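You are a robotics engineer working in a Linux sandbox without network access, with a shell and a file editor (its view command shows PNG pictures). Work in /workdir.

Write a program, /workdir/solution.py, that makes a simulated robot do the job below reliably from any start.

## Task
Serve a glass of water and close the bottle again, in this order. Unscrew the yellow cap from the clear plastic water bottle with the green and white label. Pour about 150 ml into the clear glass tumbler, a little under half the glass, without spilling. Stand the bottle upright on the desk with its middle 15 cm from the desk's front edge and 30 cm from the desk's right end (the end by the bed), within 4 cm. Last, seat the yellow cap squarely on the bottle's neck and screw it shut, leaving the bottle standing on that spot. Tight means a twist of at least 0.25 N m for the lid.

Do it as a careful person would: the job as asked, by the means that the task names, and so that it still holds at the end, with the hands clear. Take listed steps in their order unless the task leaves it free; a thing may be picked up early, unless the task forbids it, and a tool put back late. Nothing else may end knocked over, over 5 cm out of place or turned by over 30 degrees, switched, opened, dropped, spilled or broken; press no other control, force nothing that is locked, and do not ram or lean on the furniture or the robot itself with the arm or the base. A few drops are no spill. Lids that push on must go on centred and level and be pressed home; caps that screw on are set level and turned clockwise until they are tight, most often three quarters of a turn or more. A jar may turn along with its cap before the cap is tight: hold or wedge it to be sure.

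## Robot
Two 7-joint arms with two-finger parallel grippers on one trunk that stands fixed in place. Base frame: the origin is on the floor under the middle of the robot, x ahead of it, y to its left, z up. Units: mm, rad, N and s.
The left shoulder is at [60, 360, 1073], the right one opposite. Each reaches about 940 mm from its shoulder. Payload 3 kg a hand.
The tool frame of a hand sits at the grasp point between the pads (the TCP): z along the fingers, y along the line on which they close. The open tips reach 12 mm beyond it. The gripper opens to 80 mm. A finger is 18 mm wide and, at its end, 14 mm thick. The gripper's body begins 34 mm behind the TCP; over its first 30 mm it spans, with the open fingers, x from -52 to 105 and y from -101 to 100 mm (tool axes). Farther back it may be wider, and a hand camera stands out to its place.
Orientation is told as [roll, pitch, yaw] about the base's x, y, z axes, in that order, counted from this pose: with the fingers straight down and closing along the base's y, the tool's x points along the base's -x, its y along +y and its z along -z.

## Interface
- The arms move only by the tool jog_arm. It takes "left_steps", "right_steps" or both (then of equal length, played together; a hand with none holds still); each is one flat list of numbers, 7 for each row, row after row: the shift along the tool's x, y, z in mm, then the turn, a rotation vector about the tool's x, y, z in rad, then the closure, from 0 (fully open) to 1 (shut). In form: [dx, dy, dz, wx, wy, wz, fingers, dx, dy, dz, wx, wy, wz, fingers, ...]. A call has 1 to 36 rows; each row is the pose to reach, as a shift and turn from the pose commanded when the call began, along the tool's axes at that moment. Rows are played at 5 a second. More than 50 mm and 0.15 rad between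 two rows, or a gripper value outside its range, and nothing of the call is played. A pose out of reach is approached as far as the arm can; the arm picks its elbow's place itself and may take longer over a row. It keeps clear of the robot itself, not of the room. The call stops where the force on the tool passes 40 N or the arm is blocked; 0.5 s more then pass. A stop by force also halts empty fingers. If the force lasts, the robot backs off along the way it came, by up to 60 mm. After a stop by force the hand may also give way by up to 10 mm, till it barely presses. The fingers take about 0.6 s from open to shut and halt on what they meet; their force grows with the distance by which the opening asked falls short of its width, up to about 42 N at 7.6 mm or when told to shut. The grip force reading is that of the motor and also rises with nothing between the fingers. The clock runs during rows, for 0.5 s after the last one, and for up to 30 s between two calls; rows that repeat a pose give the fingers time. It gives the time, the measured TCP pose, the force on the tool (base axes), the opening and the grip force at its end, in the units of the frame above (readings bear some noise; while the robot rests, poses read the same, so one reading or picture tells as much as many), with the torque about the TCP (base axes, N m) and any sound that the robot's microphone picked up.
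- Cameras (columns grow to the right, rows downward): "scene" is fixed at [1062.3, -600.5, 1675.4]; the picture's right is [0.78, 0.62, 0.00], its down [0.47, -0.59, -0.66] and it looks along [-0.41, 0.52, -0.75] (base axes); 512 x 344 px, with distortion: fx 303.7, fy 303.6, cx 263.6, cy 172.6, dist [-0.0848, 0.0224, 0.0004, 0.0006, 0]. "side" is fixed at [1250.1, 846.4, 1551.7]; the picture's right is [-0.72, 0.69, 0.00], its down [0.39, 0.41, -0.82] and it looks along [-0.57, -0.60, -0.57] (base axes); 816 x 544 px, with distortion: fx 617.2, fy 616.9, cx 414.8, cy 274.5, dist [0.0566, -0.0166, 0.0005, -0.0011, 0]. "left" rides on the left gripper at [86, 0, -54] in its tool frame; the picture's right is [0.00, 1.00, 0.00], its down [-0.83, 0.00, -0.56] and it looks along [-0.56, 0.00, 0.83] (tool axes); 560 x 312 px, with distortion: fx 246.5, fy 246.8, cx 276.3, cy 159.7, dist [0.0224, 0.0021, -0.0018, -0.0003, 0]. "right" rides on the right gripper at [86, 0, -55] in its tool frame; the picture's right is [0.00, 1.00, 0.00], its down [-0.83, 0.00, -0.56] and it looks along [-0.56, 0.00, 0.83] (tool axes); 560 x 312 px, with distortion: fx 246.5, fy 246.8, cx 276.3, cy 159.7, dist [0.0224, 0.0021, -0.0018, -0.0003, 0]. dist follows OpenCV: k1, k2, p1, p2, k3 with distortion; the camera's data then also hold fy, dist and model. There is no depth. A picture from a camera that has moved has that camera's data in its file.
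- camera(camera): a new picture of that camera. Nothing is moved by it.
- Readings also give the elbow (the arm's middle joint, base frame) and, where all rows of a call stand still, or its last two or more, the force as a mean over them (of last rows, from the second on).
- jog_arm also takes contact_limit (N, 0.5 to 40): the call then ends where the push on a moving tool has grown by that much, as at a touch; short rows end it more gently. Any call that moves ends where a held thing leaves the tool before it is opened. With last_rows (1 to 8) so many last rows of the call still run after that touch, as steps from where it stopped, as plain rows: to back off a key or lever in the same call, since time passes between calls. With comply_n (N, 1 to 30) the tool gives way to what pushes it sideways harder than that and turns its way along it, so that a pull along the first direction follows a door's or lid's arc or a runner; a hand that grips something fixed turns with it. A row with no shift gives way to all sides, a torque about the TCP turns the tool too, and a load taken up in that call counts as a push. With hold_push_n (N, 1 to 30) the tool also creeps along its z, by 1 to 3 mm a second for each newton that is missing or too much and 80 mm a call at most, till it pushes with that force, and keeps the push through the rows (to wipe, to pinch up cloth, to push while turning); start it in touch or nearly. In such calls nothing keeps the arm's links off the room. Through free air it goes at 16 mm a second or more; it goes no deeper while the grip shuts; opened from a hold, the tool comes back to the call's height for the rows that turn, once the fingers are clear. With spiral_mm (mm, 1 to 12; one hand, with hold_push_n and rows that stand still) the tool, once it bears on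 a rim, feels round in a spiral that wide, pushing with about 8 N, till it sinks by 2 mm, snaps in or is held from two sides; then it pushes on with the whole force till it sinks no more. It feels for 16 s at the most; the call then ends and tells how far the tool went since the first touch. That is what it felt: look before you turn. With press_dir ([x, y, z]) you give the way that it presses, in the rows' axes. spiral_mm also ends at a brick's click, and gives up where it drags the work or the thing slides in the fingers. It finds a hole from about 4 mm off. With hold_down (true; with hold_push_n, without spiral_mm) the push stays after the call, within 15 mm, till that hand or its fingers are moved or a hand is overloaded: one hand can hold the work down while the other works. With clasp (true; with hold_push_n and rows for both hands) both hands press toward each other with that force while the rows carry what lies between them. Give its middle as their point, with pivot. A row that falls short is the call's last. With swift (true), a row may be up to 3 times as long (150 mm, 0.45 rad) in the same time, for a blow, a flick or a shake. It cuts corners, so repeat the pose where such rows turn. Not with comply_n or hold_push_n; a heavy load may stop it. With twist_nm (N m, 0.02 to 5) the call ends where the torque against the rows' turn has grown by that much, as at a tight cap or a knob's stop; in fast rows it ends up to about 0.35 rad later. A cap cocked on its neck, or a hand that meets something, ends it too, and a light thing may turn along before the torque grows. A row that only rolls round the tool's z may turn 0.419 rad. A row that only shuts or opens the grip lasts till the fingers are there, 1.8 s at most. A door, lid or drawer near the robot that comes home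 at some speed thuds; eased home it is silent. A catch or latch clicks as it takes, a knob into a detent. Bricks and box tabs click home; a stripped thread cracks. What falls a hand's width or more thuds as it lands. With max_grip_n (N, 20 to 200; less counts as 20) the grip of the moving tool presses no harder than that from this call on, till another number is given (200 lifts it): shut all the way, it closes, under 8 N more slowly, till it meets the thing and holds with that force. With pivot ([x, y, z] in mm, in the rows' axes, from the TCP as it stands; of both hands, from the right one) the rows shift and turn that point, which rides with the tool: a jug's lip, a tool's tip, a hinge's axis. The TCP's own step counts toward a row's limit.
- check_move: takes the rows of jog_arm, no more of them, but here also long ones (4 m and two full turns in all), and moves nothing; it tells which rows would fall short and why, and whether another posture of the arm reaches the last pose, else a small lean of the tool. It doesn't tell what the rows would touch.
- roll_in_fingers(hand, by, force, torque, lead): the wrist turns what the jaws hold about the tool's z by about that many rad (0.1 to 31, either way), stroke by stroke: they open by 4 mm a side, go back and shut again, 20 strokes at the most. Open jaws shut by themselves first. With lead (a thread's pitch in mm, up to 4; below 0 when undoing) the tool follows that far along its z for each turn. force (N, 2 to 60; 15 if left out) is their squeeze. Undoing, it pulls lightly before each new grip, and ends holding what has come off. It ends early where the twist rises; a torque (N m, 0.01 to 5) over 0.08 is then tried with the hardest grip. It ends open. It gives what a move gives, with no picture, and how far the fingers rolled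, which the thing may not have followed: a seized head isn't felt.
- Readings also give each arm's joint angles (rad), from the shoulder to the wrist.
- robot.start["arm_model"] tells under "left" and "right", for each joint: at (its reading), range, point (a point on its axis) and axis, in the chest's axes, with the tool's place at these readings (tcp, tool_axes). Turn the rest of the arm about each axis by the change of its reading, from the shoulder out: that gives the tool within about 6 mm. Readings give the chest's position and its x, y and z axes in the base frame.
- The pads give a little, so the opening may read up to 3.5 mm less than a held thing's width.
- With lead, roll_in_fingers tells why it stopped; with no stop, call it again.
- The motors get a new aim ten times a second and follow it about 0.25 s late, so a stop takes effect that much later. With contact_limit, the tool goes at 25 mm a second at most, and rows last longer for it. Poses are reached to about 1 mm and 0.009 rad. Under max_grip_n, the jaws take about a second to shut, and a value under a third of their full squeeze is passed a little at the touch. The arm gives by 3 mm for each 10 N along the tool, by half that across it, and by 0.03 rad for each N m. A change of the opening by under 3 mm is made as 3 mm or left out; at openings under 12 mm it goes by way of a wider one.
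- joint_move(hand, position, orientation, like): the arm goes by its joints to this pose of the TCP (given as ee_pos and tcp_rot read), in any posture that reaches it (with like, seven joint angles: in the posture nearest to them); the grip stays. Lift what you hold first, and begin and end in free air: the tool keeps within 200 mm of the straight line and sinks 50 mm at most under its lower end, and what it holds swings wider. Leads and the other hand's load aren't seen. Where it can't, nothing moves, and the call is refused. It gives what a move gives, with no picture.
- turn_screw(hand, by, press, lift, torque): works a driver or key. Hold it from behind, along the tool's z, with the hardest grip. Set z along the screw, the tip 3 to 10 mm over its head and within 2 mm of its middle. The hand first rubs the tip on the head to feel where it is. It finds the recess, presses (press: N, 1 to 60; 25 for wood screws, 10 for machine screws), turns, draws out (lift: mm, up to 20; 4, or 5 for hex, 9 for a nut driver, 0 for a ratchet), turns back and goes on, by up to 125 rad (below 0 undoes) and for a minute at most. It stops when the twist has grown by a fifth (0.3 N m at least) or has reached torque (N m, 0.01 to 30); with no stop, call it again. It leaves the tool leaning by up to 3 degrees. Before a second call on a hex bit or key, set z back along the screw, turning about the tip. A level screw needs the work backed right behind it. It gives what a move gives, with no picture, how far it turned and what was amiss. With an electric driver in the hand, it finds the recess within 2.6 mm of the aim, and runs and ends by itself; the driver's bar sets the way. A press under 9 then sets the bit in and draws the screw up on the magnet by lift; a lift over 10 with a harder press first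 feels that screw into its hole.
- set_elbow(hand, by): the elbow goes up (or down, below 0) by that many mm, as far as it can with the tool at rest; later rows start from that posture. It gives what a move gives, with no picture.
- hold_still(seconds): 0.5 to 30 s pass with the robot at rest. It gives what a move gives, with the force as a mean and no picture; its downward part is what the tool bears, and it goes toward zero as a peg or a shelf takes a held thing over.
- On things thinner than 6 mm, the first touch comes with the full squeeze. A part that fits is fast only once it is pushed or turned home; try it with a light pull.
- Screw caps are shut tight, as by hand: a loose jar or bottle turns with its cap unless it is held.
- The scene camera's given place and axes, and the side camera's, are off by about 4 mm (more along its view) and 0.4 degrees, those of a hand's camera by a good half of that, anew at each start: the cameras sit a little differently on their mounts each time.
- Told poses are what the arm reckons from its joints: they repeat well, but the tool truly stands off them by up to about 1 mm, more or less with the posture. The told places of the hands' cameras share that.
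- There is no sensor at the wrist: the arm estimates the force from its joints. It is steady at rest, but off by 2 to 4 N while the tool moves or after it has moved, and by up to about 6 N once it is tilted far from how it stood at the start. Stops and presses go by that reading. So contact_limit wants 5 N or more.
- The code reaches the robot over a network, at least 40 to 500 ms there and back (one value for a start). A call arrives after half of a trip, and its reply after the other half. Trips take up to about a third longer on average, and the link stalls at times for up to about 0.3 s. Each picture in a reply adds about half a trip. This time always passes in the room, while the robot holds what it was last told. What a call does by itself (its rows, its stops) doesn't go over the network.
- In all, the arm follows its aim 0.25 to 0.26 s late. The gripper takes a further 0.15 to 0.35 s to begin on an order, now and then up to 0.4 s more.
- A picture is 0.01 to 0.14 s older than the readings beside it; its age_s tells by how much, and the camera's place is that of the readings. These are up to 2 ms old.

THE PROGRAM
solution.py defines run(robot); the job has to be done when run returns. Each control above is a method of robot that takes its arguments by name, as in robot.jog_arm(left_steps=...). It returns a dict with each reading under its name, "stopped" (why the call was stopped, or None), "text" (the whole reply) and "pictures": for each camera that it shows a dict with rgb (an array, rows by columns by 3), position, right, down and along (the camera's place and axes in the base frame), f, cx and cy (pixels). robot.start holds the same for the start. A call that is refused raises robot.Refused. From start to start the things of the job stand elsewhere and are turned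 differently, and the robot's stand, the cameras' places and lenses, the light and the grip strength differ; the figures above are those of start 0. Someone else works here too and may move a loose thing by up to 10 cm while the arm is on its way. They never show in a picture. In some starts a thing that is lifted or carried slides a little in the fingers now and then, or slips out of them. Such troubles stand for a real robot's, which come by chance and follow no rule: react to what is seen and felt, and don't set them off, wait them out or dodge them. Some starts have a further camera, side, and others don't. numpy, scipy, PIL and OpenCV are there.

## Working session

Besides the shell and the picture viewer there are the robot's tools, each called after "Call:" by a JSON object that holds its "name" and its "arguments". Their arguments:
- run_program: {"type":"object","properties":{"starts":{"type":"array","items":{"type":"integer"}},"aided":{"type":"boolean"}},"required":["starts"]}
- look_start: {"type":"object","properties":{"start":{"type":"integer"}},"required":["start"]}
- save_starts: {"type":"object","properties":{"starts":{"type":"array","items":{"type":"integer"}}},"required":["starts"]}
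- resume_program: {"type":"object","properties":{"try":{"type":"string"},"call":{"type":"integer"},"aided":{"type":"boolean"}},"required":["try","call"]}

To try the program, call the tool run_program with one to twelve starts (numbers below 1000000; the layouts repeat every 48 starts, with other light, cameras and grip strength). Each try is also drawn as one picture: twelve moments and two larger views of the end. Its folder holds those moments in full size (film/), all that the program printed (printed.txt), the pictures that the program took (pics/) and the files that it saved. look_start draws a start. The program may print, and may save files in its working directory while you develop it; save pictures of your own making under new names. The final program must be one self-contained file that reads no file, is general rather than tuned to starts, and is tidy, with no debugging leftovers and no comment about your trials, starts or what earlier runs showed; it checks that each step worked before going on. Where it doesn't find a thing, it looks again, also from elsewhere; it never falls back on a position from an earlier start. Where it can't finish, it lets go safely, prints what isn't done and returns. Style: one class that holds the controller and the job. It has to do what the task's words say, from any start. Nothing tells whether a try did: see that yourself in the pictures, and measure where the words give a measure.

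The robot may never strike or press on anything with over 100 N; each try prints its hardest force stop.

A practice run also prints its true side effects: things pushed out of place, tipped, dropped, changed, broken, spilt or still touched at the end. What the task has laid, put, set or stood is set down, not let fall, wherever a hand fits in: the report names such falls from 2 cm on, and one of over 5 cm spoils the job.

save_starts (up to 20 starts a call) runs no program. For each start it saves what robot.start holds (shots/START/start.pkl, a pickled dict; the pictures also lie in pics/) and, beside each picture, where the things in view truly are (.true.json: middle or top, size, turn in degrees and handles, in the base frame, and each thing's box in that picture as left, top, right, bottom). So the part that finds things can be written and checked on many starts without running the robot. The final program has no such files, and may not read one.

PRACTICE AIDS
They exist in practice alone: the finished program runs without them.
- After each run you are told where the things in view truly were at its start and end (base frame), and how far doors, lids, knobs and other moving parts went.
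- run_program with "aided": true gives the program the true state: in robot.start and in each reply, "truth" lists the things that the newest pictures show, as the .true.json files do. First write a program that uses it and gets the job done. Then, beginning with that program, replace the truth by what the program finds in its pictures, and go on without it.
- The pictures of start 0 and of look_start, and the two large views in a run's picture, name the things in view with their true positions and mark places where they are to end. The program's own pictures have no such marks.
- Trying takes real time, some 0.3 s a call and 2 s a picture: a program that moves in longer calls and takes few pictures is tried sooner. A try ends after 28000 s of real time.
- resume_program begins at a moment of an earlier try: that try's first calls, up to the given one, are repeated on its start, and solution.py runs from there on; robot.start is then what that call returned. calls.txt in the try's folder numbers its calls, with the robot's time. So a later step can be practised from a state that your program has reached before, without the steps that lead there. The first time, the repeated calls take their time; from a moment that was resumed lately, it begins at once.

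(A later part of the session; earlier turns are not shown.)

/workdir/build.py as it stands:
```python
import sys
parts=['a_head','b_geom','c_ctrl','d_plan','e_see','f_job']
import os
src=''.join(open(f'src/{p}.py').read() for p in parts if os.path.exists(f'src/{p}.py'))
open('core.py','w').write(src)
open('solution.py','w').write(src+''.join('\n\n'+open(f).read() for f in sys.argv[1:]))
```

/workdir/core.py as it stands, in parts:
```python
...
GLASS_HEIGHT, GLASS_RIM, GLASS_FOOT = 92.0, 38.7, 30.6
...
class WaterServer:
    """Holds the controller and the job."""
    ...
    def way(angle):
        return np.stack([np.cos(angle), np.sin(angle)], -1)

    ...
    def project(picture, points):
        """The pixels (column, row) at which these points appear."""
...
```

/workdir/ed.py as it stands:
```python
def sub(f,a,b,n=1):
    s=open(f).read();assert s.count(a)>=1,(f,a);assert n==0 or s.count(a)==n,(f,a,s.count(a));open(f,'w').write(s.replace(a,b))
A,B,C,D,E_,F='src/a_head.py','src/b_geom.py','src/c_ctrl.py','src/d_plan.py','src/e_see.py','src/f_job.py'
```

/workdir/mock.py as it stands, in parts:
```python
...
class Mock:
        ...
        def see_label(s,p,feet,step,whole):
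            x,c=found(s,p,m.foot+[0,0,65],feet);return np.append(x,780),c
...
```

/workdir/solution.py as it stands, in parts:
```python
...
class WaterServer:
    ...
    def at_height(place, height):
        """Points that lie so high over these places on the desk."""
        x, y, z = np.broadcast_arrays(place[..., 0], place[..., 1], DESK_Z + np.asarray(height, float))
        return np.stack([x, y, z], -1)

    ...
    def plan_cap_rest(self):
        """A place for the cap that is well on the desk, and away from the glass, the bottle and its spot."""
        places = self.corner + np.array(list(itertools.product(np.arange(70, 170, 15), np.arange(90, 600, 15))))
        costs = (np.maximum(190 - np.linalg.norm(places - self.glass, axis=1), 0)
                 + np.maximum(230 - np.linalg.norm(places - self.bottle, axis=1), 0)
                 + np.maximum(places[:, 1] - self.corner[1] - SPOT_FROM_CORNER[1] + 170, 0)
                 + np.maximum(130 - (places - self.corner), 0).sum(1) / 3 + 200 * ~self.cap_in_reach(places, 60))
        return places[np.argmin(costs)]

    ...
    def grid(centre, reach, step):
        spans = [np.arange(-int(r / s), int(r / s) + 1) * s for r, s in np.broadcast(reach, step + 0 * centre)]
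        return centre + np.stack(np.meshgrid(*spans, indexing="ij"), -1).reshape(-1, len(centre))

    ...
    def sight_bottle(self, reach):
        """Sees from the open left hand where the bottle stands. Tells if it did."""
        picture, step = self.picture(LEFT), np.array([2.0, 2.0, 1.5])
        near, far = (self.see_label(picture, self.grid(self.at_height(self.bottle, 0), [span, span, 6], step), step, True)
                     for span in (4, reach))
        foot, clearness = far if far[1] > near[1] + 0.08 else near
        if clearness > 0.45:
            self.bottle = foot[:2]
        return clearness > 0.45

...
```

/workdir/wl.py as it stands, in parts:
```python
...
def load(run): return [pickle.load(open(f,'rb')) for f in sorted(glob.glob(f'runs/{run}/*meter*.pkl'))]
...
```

```bash
cd /workdir && sed -n 330,620p src/f_job.py
```

```text
        self.closure[RIGHT] = 0.35
        if not self.go_right(self.at_height(place, CAP_HOLD_HEIGHT + 20), self.cap_yaws()):
            raise RuntimeError("the right hand finds no way to the cap")
        for _ in range(4):
            if self.move(RIGHT, (self.at_height(place, CAP_HOLD_HEIGHT), self.from_above(self.right_attitude()[0])),
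                         speed=25, contact_limit=8) and self.pose(RIGHT)[0][2] > DESK_Z + CAP_HOLD_HEIGHT + 7:
                self.shift(RIGHT, 10 * UP, speed=25)
                continue
            self.roll(-9.0, 1.5, -THREAD_PITCH)
            if self.holds_cap():
                self.grip(RIGHT, 1.0, CAP_GRIP_N)
            stopped = self.shift(RIGHT, 24 * UP, speed=25, contact_limit=10)
            if self.see_gap(self.picture(RIGHT), place) > SEATED_GAP + 2 and not (stopped and self.holds_cap()):
                self.cap = place
                return
            self.grip(RIGHT, 0.35)
        raise RuntimeError("the cap does not come off")

    def carry_cap(self, goal, yaws, lean=0.0):
        """Carries the cap to a point. Tells if it is still held; if not, notes where it was lost."""
        stopped = self.glide(RIGHT, *self.plan_cap_route(goal, yaws, lean), 170, 0.7)
        if stopped or not self.holds_cap():
            self.cap = self.pose(RIGHT)[0][:2]
        return not stopped and self.holds_cap()

    def put_cap_down(self, place):
        """Lays the held cap on the desk. Tells if it got there in the fingers."""
        own_yaw, lean = self.right_attitude()
        lean = lean if abs(lean) > 0.2 else 0.0
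        yaws = own_yaw + np.array([0, -0.8, 0.8, -1.6, 1.6, -2.4, 2.4])
        arrived = self.carry_cap(self.at_height(place, self.pinch_height(lean) + 11), yaws, lean)
        if arrived:
            self.shift(RIGHT, -11 * UP, speed=12, contact_limit=5)
            self.cap = place
        elif self.holds_cap():
            return False
        arrived = arrived and self.holds_cap()
        self.grip(RIGHT, 0.3)
        self.shift(RIGHT, -(LOOK_HEIGHT - CAP_HEIGHT / 2) * self.pose(RIGHT)[1][:, 2], speed=70)
        return arrived

    def pick_cap(self, leans):
        """Takes the cap from the desk, leaning the hand as little as there is room for. Tells if there was room."""
        self.closure[RIGHT] = 0.3
        plan = self.plan_pick(leans)
        if plan is None:
            return False
        way, yaw, lean = plan
        self.travel(RIGHT, *way, speed=240, turn_speed=0.7)
        if self.sight_cap(14) or lean:
            position, axes = self.at_height(self.cap, self.pinch_height(lean)), self.from_above(yaw, lean)
            self.travel(RIGHT, (position - 17 * axes[:, 2], axes), speed=60)
            self.move(RIGHT, (position, axes), speed=25, contact_limit=8)
            self.grip(RIGHT, 1.0, CAP_GRIP_N)
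            if not self.holds_cap():
                self.grip(RIGHT, 0.3)
            self.shift(RIGHT, -(15 if self.holds_cap() else 35) * axes[:, 2], speed=70)
        return True

    def turn_cap_over(self):
        """Rolls the upturned cap onto its edge with one swing of the hand, and on over it with a second one."""
        way, yaw = self.plan_flip()
        before, after = (self.from_above(yaw, lean) for lean in FLIP_LEANS)
        self.travel(RIGHT, *way, speed=240, turn_speed=0.7)
        self.sight_cap(14)
        low = self.at_height(self.cap, self.pinch_height(FLIP_LEANS[0]))
        for _ in range(2):
            self.move(RIGHT, (low + 4 * UP, before), speed=60)
            self.move(RIGHT, (low, before), speed=25, contact_limit=8)
            self.grip(RIGHT, 1.0, CAP_GRIP_N)
            self.move(RIGHT, (low + 16 * UP, before), (low + 16 * UP, after), speed=60)
            self.move(RIGHT, (low, after), speed=12, contact_limit=5)
            self.grip(RIGHT, 0.5)
            low = low - np.append(9 * self.way(yaw), 0)  # where the cap has come to stand
            self.move(RIGHT, (low + 6 * UP, after), speed=60)
        self.cap = low[:2] + 9 * self.way(yaw)
        self.travel(RIGHT, (low + 40 * UP, after), (self.at_height(self.cap, 56), before), speed=70)

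    def make_room(self):
        """Stands the bottle far to the left of the fallen cap, so that the left arm is out of the way."""
        cap = self.cap
        self.bring_to(lambda: self.plan_free_spot(lambda places: places[:, 1] > cap[1] + 260))
        self.set_down()

    def lay_cap_aside(self, side_up=None):
        """Gets the cap to lie with its top up where the right hand can take it while the bottle is on its spot."""
        for _ in range(10):
            rest = self.plan_cap_rest()
            laid = self.holds_cap() and self.put_cap_down(rest)
            if self.holds_cap():
                continue
            self.closure[RIGHT] = 0.3
            if not (laid and side_up and self.sight_cap(14)):
                crowded = self.bottle[1] < self.cap[1] + 240
                side_up = self.find_cap((0, 0) if crowded else (0, 0, -160, 160, 0, -320, 320))
            if side_up == "top" and np.linalg.norm(self.cap - rest) < 45:
                return
            if side_up == "open" and np.linalg.norm(self.cap - rest) < 20:
                self.turn_cap_over()
            elif not (side_up and self.pick_cap((0.0, -0.5, 0.35, -0.9))):
                if self.bottle[1] > self.cap[1] + 240:
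                    raise RuntimeError("the cap is out of reach" if side_up else "the cap is not to be seen")
                self.make_room()
        raise RuntimeError("the cap cannot be got ready")

    def seat_cap(self):
        """Brings the held cap to the neck and sets it on the thread. Tells if it sits there."""
        height = (RING_BOTTOM + RING_TOP) / 2 + LOOK_HEIGHT
        if not self.carry_cap(self.at_height(self.bottle, height + 4), self.cap_yaws()):
            return False
        place, axes = self.bottle, self.from_above(self.right_attitude()[0])
        for _ in range(2):
            seen, clearness = self.see_ring(self.picture(RIGHT), place)
            place = seen if clearness > 0.2 else place
            self.move(RIGHT, (self.at_height(place, height - 4), axes), speed=30)
        for spiral in (0, 6, 10):
            if not self.holds_cap():
                break
            if spiral:
                self.shift(RIGHT, 0 * UP, hold_push_n=6, spiral_mm=spiral)
            else:
                self.move(RIGHT, (self.at_height(place, CAP_HOLD_HEIGHT), axes), speed=12, contact_limit=5)
            if self.holds_cap() and self.see_gap(self.picture(RIGHT), self.pose(RIGHT)[0][:2]) < SEATED_GAP:
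                return True
        self.cap = self.bottle
        self.move(RIGHT, (np.append(self.pose(RIGHT)[0][:2], DESK_Z + height), axes), speed=25)
        return False

    def tighten(self):
        """Screws the seated cap shut. Tells if it is; if not, it is off the neck again."""
        tight = False
        for _ in range(3):
            tight = "torque asked" in self.roll(12.0, TIGHT_NM, THREAD_PITCH)
            if tight:
                break
        self.grip(RIGHT, 0.3)
        self.shift(RIGHT, 34 * UP, speed=60)
        place, clearness, gap = self.sight_shut_cap()
        if tight and gap < SHUT_GAP:
            return True
        self.cap = self.bottle
        if gap < SEATED_GAP + 2 or clearness > 0.45:
            self.unscrew(place)
        return False

    # ---------------------------------------------------------------- the job

    def open_bottle(self):
        def suits(places):
            return self.cap_in_reach(places, 8) & (np.linalg.norm(places - self.corner - SPOT_FROM_CORNER, axis=1) > 60)

        if self.cap is None:
            if (np.linalg.norm(self.plan_free_spot(suits)[1] - self.bottle) > 1
                    or self.gap_to_glass(self.arm_balls(LEFT, self.joints(LEFT))) < 5):
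                self.bring_to(lambda: self.plan_free_spot(suits))
                self.set_down()
            self.closure[RIGHT] = 0.35
            self.unscrew(self.centre_over_cap())
        self.lay_cap_aside("top")

    def meter(self):
        """Tips the bottle on in small steps, watching the water rise, till enough of it will have flowed.

        For many onsets of the flow it reckons what would have flowed, and goes by the one that fits the pictures.
        """
        first = self.picture(RIGHT)
        walls, before, time = [self.far_wall(first, first)], self.poured, self.state["t"]
        onsets = self.tilt + np.arange(0, 0.75, 0.001)
        flowed, misfit, best = np.zeros(len(onsets)), np.zeros(len(onsets)), 0
        for _ in range(60):
            aim = onsets[best] + min(flowed[best] + 60, POUR_ML + 15 - before) / ML_PER_RAD
            step, opening = np.clip(aim - self.tilt, -0.01, 0.035), self.opening(LEFT)
            stopped = self.play(LEFT, *self.pour_poses(self.pour_plan, self.tilt + step * np.array([0.5, 1]))[:2])
            self.tilt += step
            walls.append(self.far_wall(self.picture(RIGHT), first))
            self.level = self.water_level(walls[-3:], self.level)
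            flowed += (np.maximum(ML_PER_RAD * (self.tilt - 0.4 * step - onsets) - flowed, 0)
                       * (1 - np.exp((time - self.state["t"]) / FLOW_LAG)))
            misfit = 0.7 * misfit + np.minimum(np.abs(before + flowed - self.volume(self.level)), 25)
            best, time = np.argmin(misfit), self.state["t"]
            flow = max(ML_PER_RAD * (self.tilt - onsets[best]) - flowed[best], 0) / FLOW_LAG
            self.poured = before + flowed[best] + (0.4 * flow if flowed[best] else 0)
            if stopped or self.opening(LEFT) < opening - 3.2 or self.poured > POUR_ML - 4:
                break
            if self.tilt > LAST_TILT or (self.tilt > np.pi / 2 and not self.level):
                raise RuntimeError("not enough water shows in the glass")

    def needs_water(self):
        return self.poured < POUR_ML - 15

    def pour(self):
        for _ in range(6):
            if not self.needs_water():
                return
            room, self.pour_plan, postures = self.plan_pour(self.joints(LEFT))
            if room < 3 and not self.mirrored:
                self.change_hands()
                continue
            if room < -2:
                raise RuntimeError("there is no room to tip the bottle over the glass")
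            start = self.held_bottle(*self.pour_poses(self.pour_plan, np.zeros(1))[:2])[0][0, :2]
            if not self.carry(start, self.pour_plan[0]):
                continue
            if not self.glass_stays(self.watch_water, postures[::2]):
                continue
            if not self.tip(FIRST_TILT, 90, 0.3) and self.check_hold():
                self.meter()
            self.tip_back()
            if not self.check_hold():
                self.regrip()
        raise RuntimeError("the bottle keeps slipping")

    def off_spot(self):
        return np.linalg.norm(self.bottle - self.corner - SPOT_FROM_CORNER)

    def stand_on_spot(self):
        if self.mirrored:
            self.bring_to(lambda: self.plan_free_spot(self.cap_in_reach))
            self.change_hands()
        self.bring_to(lambda: self.plan_final_spot(self.joints(LEFT)))
        self.leeway = max(SPOT_LEEWAY, self.off_spot()) + 5
        self.regrip()

    def close_bottle(self):
        for _ in range(5):
            if self.off_spot() > self.leeway:
                self.stand_on_spot()
            if self.pick_cap((0.0,)) and self.holds_cap() and self.seat_cap() and self.tighten():
                return
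            self.lay_cap_aside()
        raise RuntimeError("the cap does not go on")

    def ground_bottle(self):
        self.tip_back()
        if self.holding and self.steps_done < len(STEPS):
            self.set_down()

    def clear_right(self):
        if self.holds_cap() and self.closure[RIGHT] == 1:
            self.put_cap_down(self.plan_cap_rest())
        if self.glass is not None:
            self.park_right()

    def clear_left(self):
        if self.closure[LEFT] or self.pose(LEFT)[0][2] < DESK_Z + BOTTLE_HEIGHT:
            self.release_bottle()
            self.travel(LEFT, *self.plan_retreat(), speed=90)

    def last_look(self):
        if self.go_to_view(self.bottle, CAP_TOP, 0.9, 200) and self.sight_shut_cap()[1] < 0.4:
            print("The shut bottle no longer shows on its spot.")

    def work(self):
        self.survey()
        self.take_bottle()
        for step in (self.open_bottle, self.pour, self.stand_on_spot, self.close_bottle)[self.steps_done:]:
            step()
            self.steps_done += 1

    def attempt(self, action):
        """Tells if an action went through, and prints why not."""
        try:
            action()
        except (RuntimeError, ValueError, IndexError, self.robot.Refused) as trouble:
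            print(f"Trouble: {trouble}.")
            return False
        return True

    def serve(self):
        """Works and lets go. After a trouble it begins afresh with the step that it had come to."""
        for _ in range(3):
            done = self.attempt(self.work)
            standing, right_clear = self.attempt(self.ground_bottle), self.attempt(self.clear_right)
            if not (standing and self.attempt(self.clear_left) and right_clear) or done:
                break
        if done:
            self.attempt(self.last_look)
        else:
            print(f"Not done: {', '.join(STEPS[self.steps_done:])}.")


def run(robot):
    WaterServer(robot).serve()
```

```bash
cd /workdir && cat > _e6.py <<'EOF'
from ed import *
sub(F, '''        near, far = (self.see_label(picture, self.grid(self.at_height(self.bottle, 0), [span, span, 6], step), step, True)
                     for span in (4, reach))
''', '''        foot = self.at_height(self.bottle, 0)
        near, far = (self.see_label(picture, self.grid(foot, [span, span, 6], step), step, True) for span in (4, reach))
''')
sub(D, '''        costs = (np.maximum(190 - np.linalg.norm(places - self.glass, axis=1), 0)
                 + np.maximum(230''', '''        from_glass = np.linalg.norm(places - self.glass, axis=1)
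        costs = (np.maximum(190 - from_glass, 0) + 3 * np.maximum(125 - from_glass, 0)
                 + np.maximum(230''')
EOF
python3 _e6.py && python3 build.py && awk 'length>120' solution.py | wc -l; cat mk.sh ms.sh; (time python3 mock.py "[38,46,8]") 2>&1 | tail -20
```

```text
0
#!/bin/bash
cd /workdir
OMP_NUM_THREADS=1 python3 mock.py "range(0,48,2)" "${1:-lambda i:{\}}" > /tmp/m1.txt 2>&1 & OMP_NUM_THREADS=1 python3 mock.py "range(1,48,2)" "${1:-lambda i:{\}}" > /tmp/m2.txt 2>&1; wait
sort -n /tmp/m1.txt /tmp/m2.txt | grep -v ' ok .*{}' | cut -c1-330; echo "clean: $(cat /tmp/m1.txt /tmp/m2.txt | grep -c ' ok .*{}')"
#!/bin/bash
cd /workdir
OMP_NUM_THREADS=1 python3 mock.py "range($1,$2,2)" "${3:-lambda i:{\}}" > /tmp/m1.txt 2>&1 & OMP_NUM_THREADS=1 python3 mock.py "range($1+1,$2,2)" "${3:-lambda i:{\}}" > /tmp/m2.txt 2>&1; wait
sort -n /tmp/m1.txt /tmp/m2.txt | grep -v ' ok .*{} *$' | cut -c1-360; echo "clean: $(cat /tmp/m1.txt /tmp/m2.txt | grep -c ' ok .*{} *$')"
38 ok t=334 calls=187 cpu=6 vol=145 off=4 {} 
46 ok t=318 calls=184 cpu=4 vol=145 off=18 {} 
8 ok t=225 calls=136 cpu=3 vol=144 off=32 {} 

real	0m13.873s
user	0m12.779s
sys	0m0.280s
```

```bash
cd /workdir && ./mk.sh; ./ms.sh 200 210; cat dev1.py | head -80; cat build.py
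```

```text
19 ok t=222 calls=133 cpu=3 vol=146 off=2 {'arms': (8, 'jog<unscrew')} 
37 ok t=250 calls=152 cpu=3 vol=145 off=6 {'lglass': (2, 'jog<walk')} 
42 ok t=247 calls=149 cpu=4 vol=144 off=4 {'bedge': (-23, 'jog<walk')} 
clean: 45
204 FAIL [ 670. -480.] [200. 826.] [ 82. 157.] t=233 calls=121 cpu=4 vol=0 off=215 {'off': (-215, ''), 'vol': (-150, '')} Trouble: there is no room to tip the bottle over the glass. Trouble: there is no room to tip the bottle over the glass. Trouble: there is no room to tip the bottle over the glass. Not done: pouring the water, standing the bottle on its sp
clean: 9
import pickle, sys, traceback
np.set_printoptions(precision=2,suppress=True,linewidth=200)
LOG=open('log.txt','w')
def log(*a): print(*a,file=LOG,flush=True)
def short(v):
    if isinstance(v,tuple): return '('+', '.join(short(x) for x in v)+')'
    if isinstance(v,(float,np.floating)): return f'{v:.2f}'
    if isinstance(v,np.ndarray): return str(np.round(v,1)) if v.size<8 else '..'
    if isinstance(v,(list,dict)) or callable(v): return '..'
    return str(v)[:70]
class Base(WaterServer):
    def __init__(s,robot):
        s.truth={};s.n=0;s.depth=0;super().__init__(robot)
    def take_reply(s,r):
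        for t in (r.get('truth') or []):
            o=s.truth.get(t['name'])
            if o and t['name']=='tumbler' and np.linalg.norm(np.subtract(o['centre'],t['centre']))>1.8: log('!! GLASS MOVED',o['centre'],t['centre'],s.state.get('t'))
            s.truth[t['name']]=t
        x=' | '.join(l for l in r['text'].split('\n') if not l.startswith(('left_','right_','chest','t:','left joints','right joints','taken')))
        if x and 't' in r: log('   >> t',r['t'],x.replace('; the commanded pose now lies on the row\'s line, as far along as the tool got','').replace('; the commanded pose is now the measured one','')[:230],'L',r['left_ee_pos'],r['left_grip_width'],'R',r['right_ee_pos'],r['right_grip_width'])
        return super().take_reply(r)
    def picture(s,c,tag=None):
        p=super().picture(c);tag=tag or sys._getframe(1).f_code.co_name;s.n+=1
        pickle.dump(dict(pic=p,st={k:v for k,v in s.state.items() if k not in('text','truth','arm_model')},truth={k:v for k,v in s.truth.items() if k in('water bottle','tumbler','lid','front desk strip')},slide=s.slide,hold=s.held_bottle(*s.pose(LEFT)),own={k:getattr(s,k) for k in('mirrored','glass','bottle','cap','corner','level','poured','tilt','first_hold')},err={k:v.copy() for k,v in s.mount_error.items()}),open(f'{s.n:03d}_{tag}_{c}.pkl','wb'))
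        return p
    def tip_back(s):
        t=s.tilt;super().tip_back()
        if t: s.picture(RIGHT,'after')
    def tc(s,n): return s.reflect(s.truth[n]['centre'])
    def tell(s,name):
        T=s.truth
        if name=='see_glass' and 'tumbler' in T: return f"true {T['tumbler']['centre'][:2]}"
        if name in('see_cap','see_gap') and 'lid' in T: return f"true {T['lid']['centre']} {T['lid']['tilt']}"
        if name in('sight_bottle','see_ring') and 'water bottle' in T: return f"true {T['water bottle']['centre']} {T['water bottle']['tilt']}"+(f" lid {T['lid']['centre']}" if name=='see_ring' else f" own {np.round(s.bottle,1)}")
        if name=='sight_held_bottle':
            f,A=s.held_bottle(*s.pose(LEFT));return f"open {s.opening(LEFT)}"+(f" true {np.round(A.T@(s.tc('water bottle')-f)-[0,0,106.5+s.slide],1)} {T['water bottle']['tilt']}" if 'water bottle' in T else '')
        if name=='water_level': return f"tilt {np.degrees(s.tilt):.1f} poured {s.poured:.0f}"
        if name=='centre_over_cap': return f"err {s.mount_error[RIGHT,False]}"
        if name in('meter','pour'): return f"poured {s.poured:.0f} level {s.level} {s.volume(s.level):.0f}"
        return ''
def traced(name):
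    def f(s,*a,**k):
        big=not name.startswith(('see_','sight_','water_','plan_'))
        if big: log('  '*s.depth+f"{name} t={s.state['t']}",*map(short,a));s.depth+=1
        try: r=getattr(super(Traced,s),name)(*a,**k)
        finally: s.depth-=big
        x=s.tell(name)
        if not big or r is not None or x: log('  '*s.depth+f"#{s.n} {name} ->",short(r),x)
        return r
    return f
class Traced(Base): pass
for _n in 'see_corner see_glass see_cap see_ring see_gap see_hollow sight_bottle sight_held_bottle water_level plan_grasp plan_pour plan_stand find_glass find_cap centre_over_cap take_bottle set_down regrip carry unscrew put_cap_down pick_cap turn_cap_over lay_cap_aside seat_cap tighten meter pour stand_on_spot close_bottle survey change_hands clear_left clear_right park_right'.split(): setattr(Traced,_n,traced(_n))
def run(robot):
    try: s=Traced(robot);s.serve();print('end',s.steps_done,round(s.poured),s.level)
    except Exception: log(traceback.format_exc());print(traceback.format_exc()[-300:])
import sys
parts=['a_head','b_geom','c_ctrl','d_plan','e_see','f_job']
import os
src=''.join(open(f'src/{p}.py').read() for p in parts if os.path.exists(f'src/{p}.py'))
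open('core.py','w').write(src)
open('solution.py','w').write(src+''.join('\n\n'+open(f).read() for f in sys.argv[1:]))
```

```bash
cd /workdir && python3 build.py dev1.py && ls runs | tail -30 | tr '\n' ' '
```

```text
020_start21 020_start22 020_start23 020_start24 020_start25 020_start26 021_start27 021_start28 021_start29 021_start30 021_start32 021_start33 021_start34 021_start35 021_start48 021_start49 021_start50 021_start51 022_start36 022_start37 022_start38 022_start39 022_start40 022_start41 022_start42 022_start43 022_start44 022_start45 022_start46 022_start47 
```

Call:
{"name": "run_program", "arguments": {"starts": [86,94,92,93,56], "aided": true}}

```text
start 86: the program ran to its end; ended at 377 s after 191 calls; force stops 0; side effects: none; picture: runs/024_start86/film.png
truly, at the start (base frame, mm): water bottle middle [840.0, 221.0, 886.0], turned 2.0 degrees; tumbler middle [694.0, -287.0, 826.0], turned 106.0 degrees; front desk strip top [755.0, 185.0, 780.0], turned -90.0 degrees; lid middle [840.0, 221.0, 990.0], turned 2.0 degrees
truly, at the end (base frame, mm): water bottle middle [770.0, -176.0, 886.0], turned -19.0 degrees; tumbler middle [694.0, -287.0, 826.0], turned 106.0 degrees; front desk strip top [755.0, 185.0, 780.0], turned -90.0 degrees; lid middle [770.0, -176.0, 990.0], turned 59.0 degrees
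truly, parts that move: lower blue folder cover turns from 0 (shut) to 178 (open) degrees: -0 at the start, -0 to -0 on the way, -0 at the end; upper blue folder cover turns from 0 (shut) to 178 (open) degrees: -0 at the start, -0 to -0 on the way, -0 at the end; left key slides from 0 (shut) to 3 (open) mm: -0 at the start, -0 to -0 on the way, -0 at the end; down key slides from 0 (shut) to 3 (open) mm: -0 at the start, -0 to -0 on the way, -0 at the end; right key slides from 0 (shut) to 3 (open) mm: -0 at the start, -0 to -0 on the way, -0 at the end; number pad zero key slides from 0 (shut) to 3 (open) mm: -0 at the start, -0 to -0 on the way, -0 at the end; number pad dot key slides from 0 (shut) to 3 (open) mm: -0 at the start, -0 to -0 on the way, -0 at the end; right shift key slides from 0 (shut) to 3 (open) mm: -0 at the start, -0 to -0 on the way, -0 at the end
end 4 147 54.0

start 94: the program ran to its end; ended at 366 s after 183 calls; force stops 0; side effects: none; picture: runs/024_start94/film.png
truly, at the start (base frame, mm): water bottle middle [825.0, 64.0, 886.0], turned 1.0 degrees; tumbler middle [919.0, -181.0, 826.0], turned 149.0 degrees; front desk strip top [805.0, 185.0, 780.0], turned -90.0 degrees; lid middle [825.0, 64.0, 990.0], turned 1.0 degrees
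truly, at the end (base frame, mm): water bottle middle [802.0, -172.0, 886.0], turned -17.0 degrees; tumbler middle [919.0, -181.0, 826.0], turned 149.0 degrees; front desk strip top [805.0, 185.0, 780.0], turned -90.0 degrees; lid middle [802.0, -172.0, 990.0], turned 10.0 degrees
truly, parts that move: lower blue folder cover turns from 0 (shut) to 178 (open) degrees: -0 at the start, -0 to -0 on the way, -0 at the end; upper blue folder cover turns from 0 (shut) to 178 (open) degrees: -0 at the start, -0 to -0 on the way, -0 at the end; yellow folder cover turns from 0 (shut) to 178 (open) degrees: -0 at the start, -0 to -0 on the way, -0 at the end; left key slides from 0 (shut) to 3 (open) mm: -0 at the start, -0 to -0 on the way, -0 at the end; number pad zero key slides from 0 (shut) to 3 (open) mm: -0 at the start, -0 to -0 on the way, -0 at the end; right key slides from 0 (shut) to 3 (open) mm: -0 at the start, -0 to -0 on the way, -0 at the end; number pad dot key slides from 0 (shut) to 3 (open) mm: -0 at the start, -0 to -0 on the way, -0 at the end; down key slides from 0 (shut) to 3 (open) mm: -0 at the start, -0 to -0 on the way, -0 at the end
end 4 149 54.0

start 92: the program ran to its end; ended at 260 s after 157 calls; force stops 0; side effects: none; picture: runs/024_start92/film.png
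truly, at the start (base frame, mm): water bottle middle [715.0, 403.0, 886.0], turned -85.0 degrees; tumbler middle [820.0, 321.0, 826.0], turned 26.0 degrees; front desk strip top [805.0, 185.0, 780.0], turned -90.0 degrees; lid middle [715.0, 403.0, 990.0], turned -85.0 degrees
truly, at the end (base frame, mm): water bottle middle [748.0, 232.0, 886.0], turned -57.0 degrees; tumbler middle [820.0, 321.0, 826.0], turned 26.0 degrees; front desk strip top [805.0, 185.0, 780.0], turned -90.0 degrees; lid middle [772.0, -361.0, 786.0], turned -146.0 degrees
truly, parts that move: socket one switch turns from -11 (shut) to 11 (open) degrees: -11 at the start, -11 to -11 on the way, -11 at the end; lower blue folder cover turns from 0 (shut) to 178 (open) degrees: -0 at the start, -0 to -0 on the way, -0 at the end; upper blue folder cover turns from 0 (shut) to 178 (open) degrees: -0 at the start, -0 to -0 on the way, -0 at the end; number pad zero key slides from 0 (shut) to 3 (open) mm: -0 at the start, -0 to -0 on the way, -0 at the end; right key slides from 0 (shut) to 3 (open) mm: -0 at the start, -0 to -0 on the way, -0 at the end; number pad dot key slides from 0 (shut) to 3 (open) mm: -0 at the start, -0 to -0 on the way, -0 at the end; down key slides from 0 (shut) to 3 (open) mm: -0 at the start, -0 to -0 on the way, -0 at the end; left key slides from 0 (shut) to 3 (open) mm: -0 at the start, -0 to -0 on the way, -0 at the end
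Trouble: the glass is no longer to be seen.
Trouble: the glass is no longer to be seen.
Trouble: the glass is not to be seen.
Not done: pouring the water, standing the bottle on its spot, screwing the cap shut.
end 1 0 0.0

start 93: the program ran to its end; ended at 265 s after 137 calls; force stops 0; side effects: none; picture: runs/024_start93/film.png
truly, at the start (base frame, mm): water bottle middle [702.0, 161.0, 886.0], turned 4.0 degrees; tumbler middle [789.0, 32.0, 826.0], turned 18.0 degrees; front desk strip top [755.0, 185.0, 780.0], turned -90.0 degrees; lid middle [702.0, 161.0, 990.0], turned 4.0 degrees
truly, at the end (base frame, mm): water bottle middle [771.0, -180.0, 886.0], turned -19.0 degrees; tumbler middle [789.0, 32.0, 826.0], turned 18.0 degrees; front desk strip top [755.0, 185.0, 780.0], turned -90.0 degrees; lid middle [771.0, -180.0, 990.0], turned 16.0 degrees
truly, parts that move: lower blue folder cover turns from 0 (shut) to 178 (open) degrees: -0 at the start, -0 to -0 on the way, -0 at the end; upper blue folder cover turns from 0 (shut) to 178 (open) degrees: -0 at the start, -0 to -0 on the way, -0 at the end; yellow folder cover turns from 0 (shut) to 178 (open) degrees: -0 at the start, -0 to -0 on the way, -0 at the end; left key slides from 0 (shut) to 3 (open) mm: -0 at the start, -0 to -0 on the way, -0 at the end; right ctrl key slides from 0 (shut) to 3 (open) mm: -0 at the start, -0 to -0 on the way, -0 at the end; right shift key slides from 0 (shut) to 3 (open) mm: -0 at the start, -0 to -0 on the way, -0 at the end; number pad zero key slides from 0 (shut) to 3 (open) mm: -0 at the start, -0 to -0 on the way, -0 at the end
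end 4 149 54.5

start 56: the program ran to its end; ended at 258 s after 138 calls; force stops 0; side effects: none; picture: runs/024_start56/film.png
truly, at the start (base frame, mm): water bottle middle [715.0, 103.0, 886.0], turned 150.0 degrees; tumbler middle [861.0, -8.0, 826.0], turned -75.0 degrees; front desk strip top [805.0, 135.0, 780.0], turned -90.0 degrees; lid middle [715.0, 103.0, 990.0], turned 150.0 degrees
truly, at the end (base frame, mm): water bottle middle [794.0, -210.0, 886.0], turned 135.0 degrees; tumbler middle [861.0, -8.0, 826.0], turned -75.0 degrees; front desk strip top [805.0, 135.0, 780.0], turned -90.0 degrees; lid middle [794.0, -210.0, 990.0], turned -158.0 degrees
truly, parts that move: lower blue folder cover turns from 0 (shut) to 178 (open) degrees: -0 at the start, -0 to -0 on the way, -0 at the end; upper blue folder cover turns from 0 (shut) to 178 (open) degrees: -0 at the start, -0 to -0 on the way, -0 at the end; number pad zero key slides from 0 (shut) to 3 (open) mm: -0 at the start, -0 to -0 on the way, -0 at the end; right key slides from 0 (shut) to 3 (open) mm: -0 at the start, -0 to -0 on the way, -0 at the end; down key slides from 0 (shut) to 3 (open) mm: -0 at the start, -0 to -0 on the way, -0 at the end; number pad dot key slides from 0 (shut) to 3 (open) mm: -0 at the start, -0 to -0 on the way, -0 at the end; left key slides from 0 (shut) to 3 (open) mm: -0 at the start, -0 to -0 on the way, -0 at the end; right ctrl key slides from 0 (shut) to 3 (open) mm: -0 at the start, -0 to -0 on the way, -0 at the end
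end 4 152 55.5
```

```bash
cd /workdir && cat lg.sh; cut -c1-190 runs/024_start92/log.txt | head -150; ls runs/024_start92/*.pkl | xargs -n1 basename | tr '\n' ' '
```

```text
#!/bin/bash
# compact log
for d in "$@"; do echo "=== $d"; sed 's/np.float64//g; s/stopped in row [0-9]* //; s/the force on the tool changed by as much as was asked/touch/' runs/$d/log.txt | grep -vE "plan_|water_level -> 0.00|-> True $|see_glass|park_right|clear_|^ *(find_glass|meter|set_down|pour|stand_on_spot|close_bottle|take_bottle|centre_over_cap|tighten|seat_cap|pick_cap) t=" | sed 's/^ *//' | cut -c1-170; done
survey t=0.0
  #2 see_corner -> ([ 674.8 -474.4], 0.96) 
  #3 see_cap -> ([ 861.1 -193.5], 0.42) true [715.0, 403.0, 990.0] 0
  #3 see_cap -> ([714.5 405.5], 0.92) true [715.0, 403.0, 990.0] 0
  find_glass t=8.3 ..
    #3 see_glass -> ([819.2 321.9], 0.62) true [820.0, 321.0]
    #4 see_glass -> ([816.2 319.5], 0.58) true [820.0, 321.0]
    #4 see_glass -> ([816.2 319.5], 0.58) true [820.0, 321.0]
    #5 see_glass -> ([817.1 319.4], 0.53) true [820.0, 321.0]
    #5 see_glass -> ([817.1 319.3], 0.53) true [820.0, 321.0]
    #6 see_glass -> ([817.5 320.6], 0.71) true [820.0, 321.0]
    #6 see_glass -> ([817.4 320.6], 0.70) true [820.0, 321.0]
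  #6 find_glass -> True 
take_bottle t=19.1
  #6 plan_grasp -> (31.49, -0.49, [-0.4 -0.4 -0.1  2.6  1.7  1.  -2.2], [-0.2  0.5  0.   2.2  2.3  1.1 -2.8]) 
  #6 plan_pour -> (11.00, [-0.5  1.4  0. ], ..) 
  #6 plan_stand -> (17.33, [ 805.1 -170.9], -1.09, [ 0.5  1.3  0.2  0.8  1.9  0.5 -2.3]) 
  #6 plan_grasp -> (17.15, 0.52, [-1.  -1.1  1.   2.6 -1.8 -0.  -3.6], [-2.1 -0.9  2.1  2.1 -2.3  0.6 -3. ]) 
  #6 plan_pour -> (11.00, [0.4 1.4 0. ], ..) 
  #6 plan_stand -> (13.29, [ 802.1 -161.7], -0.40, [-2.2 -1.3  2.4  0.7 -2.2  0.2 -3.3]) 
  #6 plan_grasp -> (31.49, -0.49, [-0.4 -0.4 -0.1  2.6  1.7  1.  -2.2], [-0.2  0.5  0.   2.2  2.3  1.1 -2.8]) 
  #7 see_glass -> ([816.3 318.2], 0.55) true [820.0, 321.0]
  #7 see_glass -> ([816.3 318.2], 0.55) true [820.0, 321.0]
  #8 sight_bottle -> True true [715.0, 403.0, 886.0] 0 own [713.1 406.1]
  #9 sight_bottle -> True true [715.0, 403.0, 886.0] 0 own [713.  405.6]
  #10 sight_bottle -> True true [715.0, 403.0, 886.0] 0 own [713.5 405.4]
  #11 sight_held_bottle -> ([ 5.8  1.5 -0.7], 0.93) open 58.4 true [2.9 0.2 0.1] 1
#11 plan_stand -> (31.49, [724.8  10.6], -0.96, [ 0.2  0.7  0.2  1.8  2.3  0.8 -2.8]) 
#11 plan_stand -> (31.49, [724.8  10.6], -0.96, [ 0.2  0.7  0.2  1.8  2.3  0.8 -2.8]) 
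carry t=36.0 [724.8  10.6] -0.96
  #12 see_glass -> ([816.7 319.5], 0.58) true [820.0, 321.0]
  #12 see_glass -> ([816.7 319.5], 0.58) true [820.0, 321.0]
  #13 sight_held_bottle -> ([ 5.8  1.3 -0.7], 0.91) open 58.2 true [ 2.8 -0.1 -0. ] 1
#13 carry -> True 
set_down t=55.1
   >> t 57.7 stopped in row 9 (left hand): the force on the tool changed by as much as was asked L [722.0, 12.7, 912.3] 58.2 R [581.0, 83.0, 1265.7] 80.0
centre_over_cap t=57.7
  #14 see_cap -> ([724.3   9.3], 0.49) true [726.0, 9.0, 990.0] 0
  #14 see_gap -> 0.36 true [726.0, 9.0, 990.0] 0
  #15 see_cap -> ([724.5   9.7], 0.89) true [726.0, 8.0, 990.0] 0
  #15 see_gap -> 0.05 true [726.0, 8.0, 990.0] 0
#15 centre_over_cap -> [724.7   9.4] err [-0.07  0.36  0.  ]
unscrew t=63.8 [724.7   9.4]
   >> t 91.0 fingers rolled: -6.632 | strokes: 3 | stopped: it has come off its thread and is still held L [721.9, 13.3, 913.0] 56.6 R [724.0, 10.8, 1002.8] 30.6
  #16 see_gap -> 11.79 true [724.0, 11.0, 1023.0] 0
lay_cap_aside t=93.8 top
  put_cap_down t=93.8 [ 769.8 -359.4]
  #16 put_cap_down -> True 
  #17 see_cap -> ([ 772.1 -362. ], 0.53) true [772.0, -361.0, 786.0] 0
pour t=101.9
  #17 plan_pour -> (11.00, [-0.5  1.4  0. ], ..) 
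  carry t=101.9 [745.2 231.4] -0.51
    #18 see_glass -> ([822.3 328.6], 0.10) true [820.0, 321.0]
    #18 see_glass -> ([918.4 312.8], 0.27) true [820.0, 321.0]
    #19 sight_held_bottle -> ([ 5.8  2.6 -0.3], 0.73) open 56.6 true [-0.2  0.3 -0.4] 0
  #19 carry -> True 
  #20 see_glass -> ([821.9 310.9], 0.02) true [820.0, 321.0]
  #20 see_glass -> ([893.7 306. ], 0.44) true [820.0, 321.0]
  find_glass t=120.3
    #21 see_glass -> ([827.7 328. ], 0.21) true [820.0, 321.0]
    #21 see_glass -> ([948.8 162.5], 0.46) true [820.0, 321.0]
    #22 see_glass -> ([819.3 319.2], 0.19) true [820.0, 321.0]
    #22 see_glass -> ([929.5 548.3], 0.38) true [820.0, 321.0]
    #23 see_glass -> ([817.3 318.6], 0.33) true [820.0, 321.0]
    #23 see_glass -> ([965.2 138.7], 0.42) true [820.0, 321.0]
    #24 see_glass -> ([821.1 319.5], 0.20) true [820.0, 321.0]
    #24 see_glass -> ([953.2 163.5], 0.43) true [820.0, 321.0]
  #24 find_glass -> False 
set_down t=130.6
   >> t 133.8 stopped in row 9 (left hand): the force on the tool changed by as much as was asked L [742.4, 232.9, 913.0] 56.6 R [579.1, 83.1, 1265.1] 55.7
clear_right t=133.8
  park_right t=133.8
clear_left t=137.2
survey t=143.3
  find_glass t=147.1 ..
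    #25 see_glass -> ([815.1 317.5], 0.44) true [820.0, 321.0]
    #25 see_glass -> ([815.2 317.6], 0.44) true [820.0, 321.0]
    #26 see_glass -> ([817.7 319.2], 0.33) true [820.0, 321.0]
    #26 see_glass -> ([945.3 171. ], 0.47) true [820.0, 321.0]
    #27 see_glass -> ([818.  322.4], 0.72) true [820.0, 321.0]
    #27 see_glass -> ([817.9 322.3], 0.72) true [820.0, 321.0]
  #27 find_glass -> True 
take_bottle t=155.8
  #27 plan_grasp -> (24.17, -0.74, [-0.1 -0.3 -0.1  2.5  1.8  1.  -2.3], [ 0.   0.6  0.   2.   2.3  1.  -2.7]) 
  #27 plan_pour -> (11.00, [-0.5  1.4  0. ], ..) 
  #27 plan_stand -> (17.78, [ 805.1 -170.9], -1.09, [ 0.5  1.2  0.1  0.8  2.   0.6 -2.3]) 
  #27 plan_grasp -> (18.47, 0.27, [ 2.3  1.  -2.   2.5 -1.8  0.1 -3.6], [ 1.2  1.  -1.   1.9 -2.3  0.5 -3. ]) 
  #27 plan_pour -> (11.00, [0.4 1.4 0. ], ..) 
  #27 plan_stand -> (12.80, [ 802.1 -161.7], -0.40, [ 0.9  1.3 -0.7  0.7 -2.2  0.2 -3.3]) 
  #27 plan_grasp -> (24.17, -0.74, [-0.1 -0.3 -0.1  2.5  1.8  1.  -2.3], [ 0.   0.6  0.   2.   2.3  1.  -2.7]) 
  #28 see_glass -> ([816.8 316. ], 0.39) true [820.0, 321.0]
  #28 see_glass -> ([816.8 316. ], 0.39) true [820.0, 321.0]
  #29 sight_bottle -> True true [745.0, 232.0, 887.0] 0 own [742.9 233.9]
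  #30 sight_bottle -> True true [744.0, 234.0, 887.0] 1 own [742.2 234.8]
  #31 sight_bottle -> True true [744.0, 232.0, 887.0] 0 own [742.4 233.9]
  #32 sight_held_bottle -> ([ 7.  -2.1 -1.8], 0.92) open 59.3 true [ 3.5 -0.1 -0.9] 0
pour t=172.2
  #32 plan_pour -> (11.00, [-0.5  1.4  0. ], ..) 
  carry t=172.2 [745.5 232.4] -0.51
    #33 see_glass -> ([815.8 318. ], 0.27) true [820.0, 321.0]
    #33 see_glass -> ([741.3 229.5], 0.32) true [820.0, 321.0]
    #34 sight_held_bottle -> ([ 7.  -1.8 -1.6], 0.95) open 58.4 true [ 3.7  0.2 -1.1] 0
  #34 carry -> True 
  #35 see_glass -> ([821.4 312. ], 0.17) true [820.0, 321.0]
  #35 see_glass -> ([872.6 313.8], 0.39) true [820.0, 321.0]
  find_glass t=179.5
    #36 see_glass -> ([806.1 329.8], 0.17) true [820.0, 321.0]
    #36 see_glass -> ([951.9 166.1], 0.40) true [820.0, 321.0]
    #37 see_glass -> ([805.7 324.5], 0.20) true [820.0, 321.0]
    #37 see_glass -> ([952.2 164.5], 0.40) true [820.0, 321.0]
    #38 see_glass -> ([816.8 317.9], 0.29) true [820.0, 321.0]
    #38 see_glass -> ([964.3 138.2], 0.40) true [820.0, 321.0]
    #39 see_glass -> ([816.5 319.6], 0.21) true [820.0, 321.0]
    #39 see_glass -> ([951.3 165.5], 0.45) true [820.0, 321.0]
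  #39 find_glass -> False 
set_down t=189.9
   >> t 193.2 stopped in row 9 (left hand): the force on the tool changed by as much as was asked L [741.8, 234.9, 913.6] 58.4 R [581.1, 84.7, 1265.9] 55.7
clear_right t=193.2
  park_right t=193.2
clear_left t=196.5
survey t=202.2
  find_glass t=206.1 ..
    #40 see_glass -> ([815.9 316.3], 0.36) true [820.0, 321.0]
    #40 see_glass -> ([952.4 163.6], 0.41) true [820.0, 321.0]
    #41 see_glass -> ([816.5 317.2], 0.42) true [820.0, 321.0]
    #41 see_glass -> ([816.8 317.3], 0.42) true [820.0, 321.0]
    #42 see_glass -> ([819.5 322. ], 0.67) true [820.0, 321.0]
    #42 see_glass -> ([819.4 322.1], 0.67) true [820.0, 321.0]
    #43 see_glass -> ([816.1 315.6], 0.40) true [820.0, 321.0]
    #43 see_glass -> ([816.2 315.6], 0.40) true [820.0, 321.0]
  #43 find_glass -> False 
  find_glass t=221.4 ..
    #44 see_glass -> ([956.1 126.1], 0.44) true [820.0, 321.0]
    #45 see_glass -> ([966.1 132.4], 0.37) true [820.0, 321.0]
    #45 see_glass -> ([816.8 313.9], 0.44) true [820.0, 321.0]
    #46 see_glass -> ([943.  136.4], 0.23) true [820.0, 321.0]
    #46 see_glass -> ([815.8 319.7], 0.41) true [820.0, 321.0]
    #47 see_glass -> ([964.9 138.9], 0.19) true [820.0, 321.0]
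    #47 see_glass -> ([940.9 140.9], 0.43) true [820.0, 321.0]
    #48 see_glass -> ([969.1 133.1], 0.27) true [820.0, 321.0]
    #48 see_glass -> ([817.5 314.2], 0.42) true [820.0, 321.0]
  #48 find_glass -> False 
  find_glass t=235.3 ..
    #49 see_glass -> ([ 869.4 -146. ], 0.33) true [820.0, 321.0]
    #50 see_glass -> ([ 868.5 -155.4], 0.25) true [820.0, 321.0]
    #50 see_glass -> ([743.7 378.5], 0.32) true [820.0, 321.0]
    #51 see_glass -> ([ 878.4 -156.3], 0.17) true [820.0, 321.0]
    #51 see_glass -> ([ 872.5 -122. ], 0.26) true [820.0, 321.0]
    #52 see_glass -> ([ 868.8 -143.3], 0.16) true [820.0, 321.0]
    #52 see_glass -> ([817.3 316.5], 0.41) true [820.0, 321.0]
001_look_down_right.pkl 002_look_down_right.pkl 003_look_down_left.pkl 004_find_glass_right.pkl 005_find_glass_right.pkl 006_find_glass_right.pkl 007_glass_stays_right.pkl 008_sight_bottle_left.pkl 009_sight_bottle_left.pkl 010_sight_bottle_left.pkl 011_sight_held_bottle_left.pkl 012_glass_stays_right.pkl 013_sight_held_bottle_left.pkl 014_sight_shut_cap_right.pkl 015_sight_shut_cap_right.pkl 016_unscrew_right.pkl 017_sight_cap_right.pkl 018_glass_stays_right.pkl 019_sight_held_bottle_left.pkl 020_glass_stays_right.pkl 021_find_glass_right.pkl 022_find_glass_right.pkl 023_find_glass_right.pkl 024_find_glass_right.pkl 025_find_glass_right.pkl 026_find_glass_right.pkl 027_find_glass_right.pkl 028_glass_stays_right.pkl 029_sight_bottle_left.pkl 030_sight_bottle_left.pkl 031_sight_bottle_left.pkl 032_sight_held_bottle_left.pkl 033_glass_stays_right.pkl 034_sight_held_bottle_left.pkl 035_glass_stays_right.pkl 036_find_glass_right.pkl 037_find_glass_right.pkl 038_find_glass_right.pkl 039_find_glass_right.pkl 040_find_glass_right.pkl 041_find_glass_right.pkl 042_find_glass_right.pkl 043_find_glass_right.pkl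 044_survey_right.pkl 045_find_glass_right.pkl 046_find_glass_right.pkl 047_find_glass_right.pkl 048_find_glass_right.pkl 049_survey_right.pkl 050_find_glass_right.pkl 051_find_glass_right.pkl 052_find_glass_right.pkl 053_find_glass_right.pkl 054_find_glass_right.pkl 055_find_glass_right.pkl 
```

View /workdir/runs/024_start92/film.png

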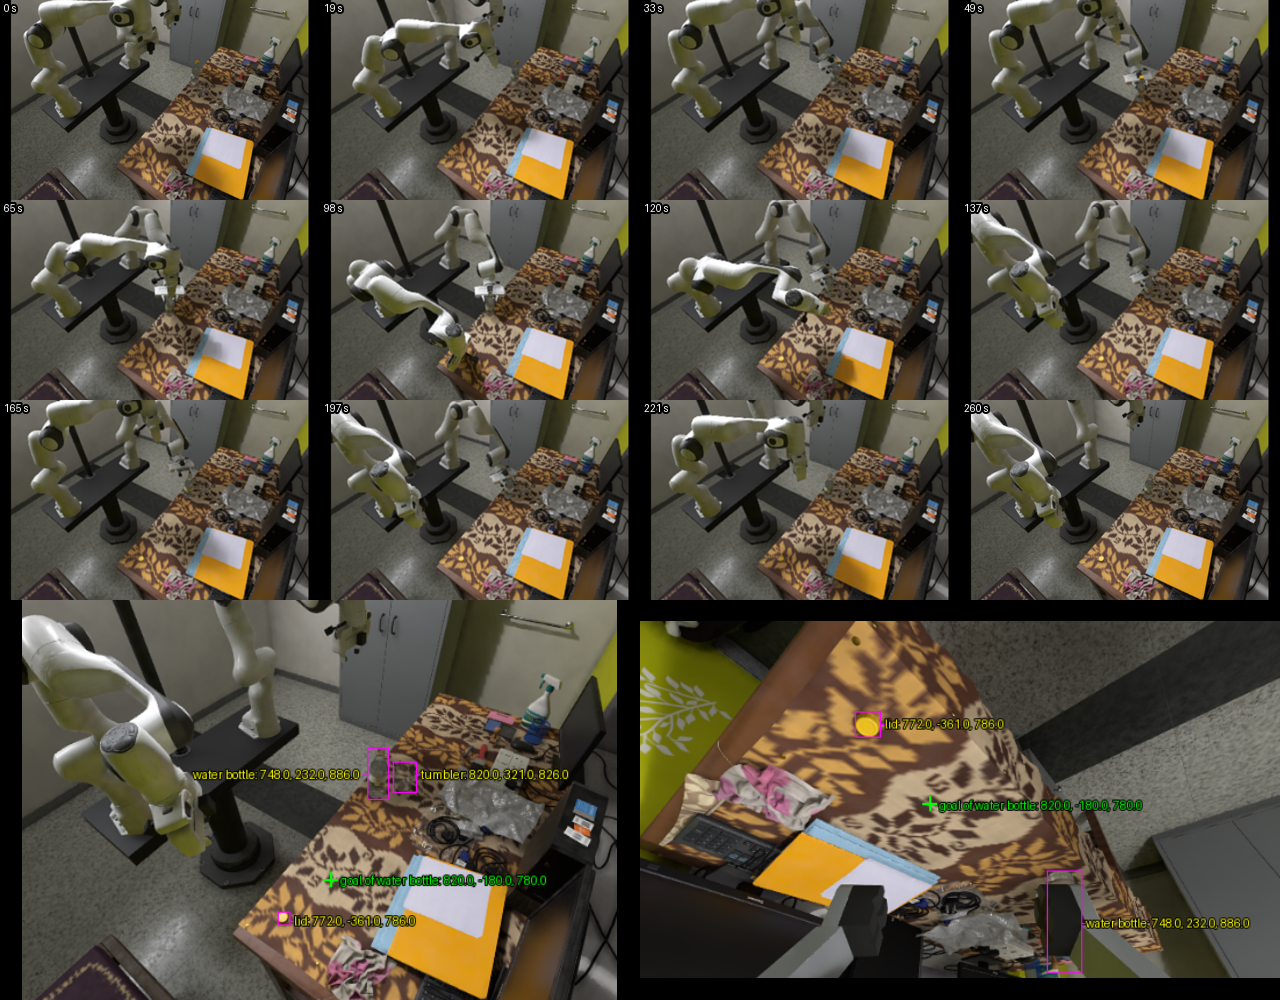

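```bash
cd /workdir && cat > v92.py <<'EOF'
import pickle,sys,glob,cv2,numpy as np
from core import *
S=WaterServer.__new__(WaterServer)
ims=[]
d=sys.argv[1]
for n in eval(sys.argv[2]):
    f=glob.glob(f'runs/{d}/{n:03d}_*.pkl')[0]
    D=pickle.load(open(f,'rb'));p=D['pic']
    g=np.array(D['truth']['tumbler']['centre'][:2])
    if D['own']['mirrored']: g=g*[1,-1]
    im=cv2.resize(p['rgb'],None,fx=3,fy=3,interpolation=cv2.INTER_CUBIC)
    c=S.project(p,S.at_height(g,46))*3+1
    for q in S.project(p,S.at_height(g+GLASS_RIM*S.way(np.arange(8)*np.pi/4),92))*3+1: cv2.circle(im,tuple(int(v) for v in q),1,(0,255,0),-1)
    im=cv2.copyMakeBorder(im,400,400,400,400,cv2.BORDER_CONSTANT)
    x,y=(c+400).astype(int)
    t=im[y-200:y+200,x-200:x+200].copy()
    t=(255*(t/255.)**0.7).astype(np.uint8)
    cv2.putText(t,f"{n} d={np.linalg.norm(p['position']-S.at_height(g,50)):.0f} {np.round(p['position']).astype(int)}",(4,16),0,0.5,(255,255,0),1)
    ims.append(t)
while len(ims)%3: ims.append(0*ims[0])
cv2.imwrite('/tmp/v.png',np.vstack([np.hstack(ims[i:i+3]) for i in range(0,len(ims),3)])[...,::-1])
EOF
python3 v92.py 024_start92 "[4,5,6,18,20,21,22,23,35]"
```

```text
(no output)
```

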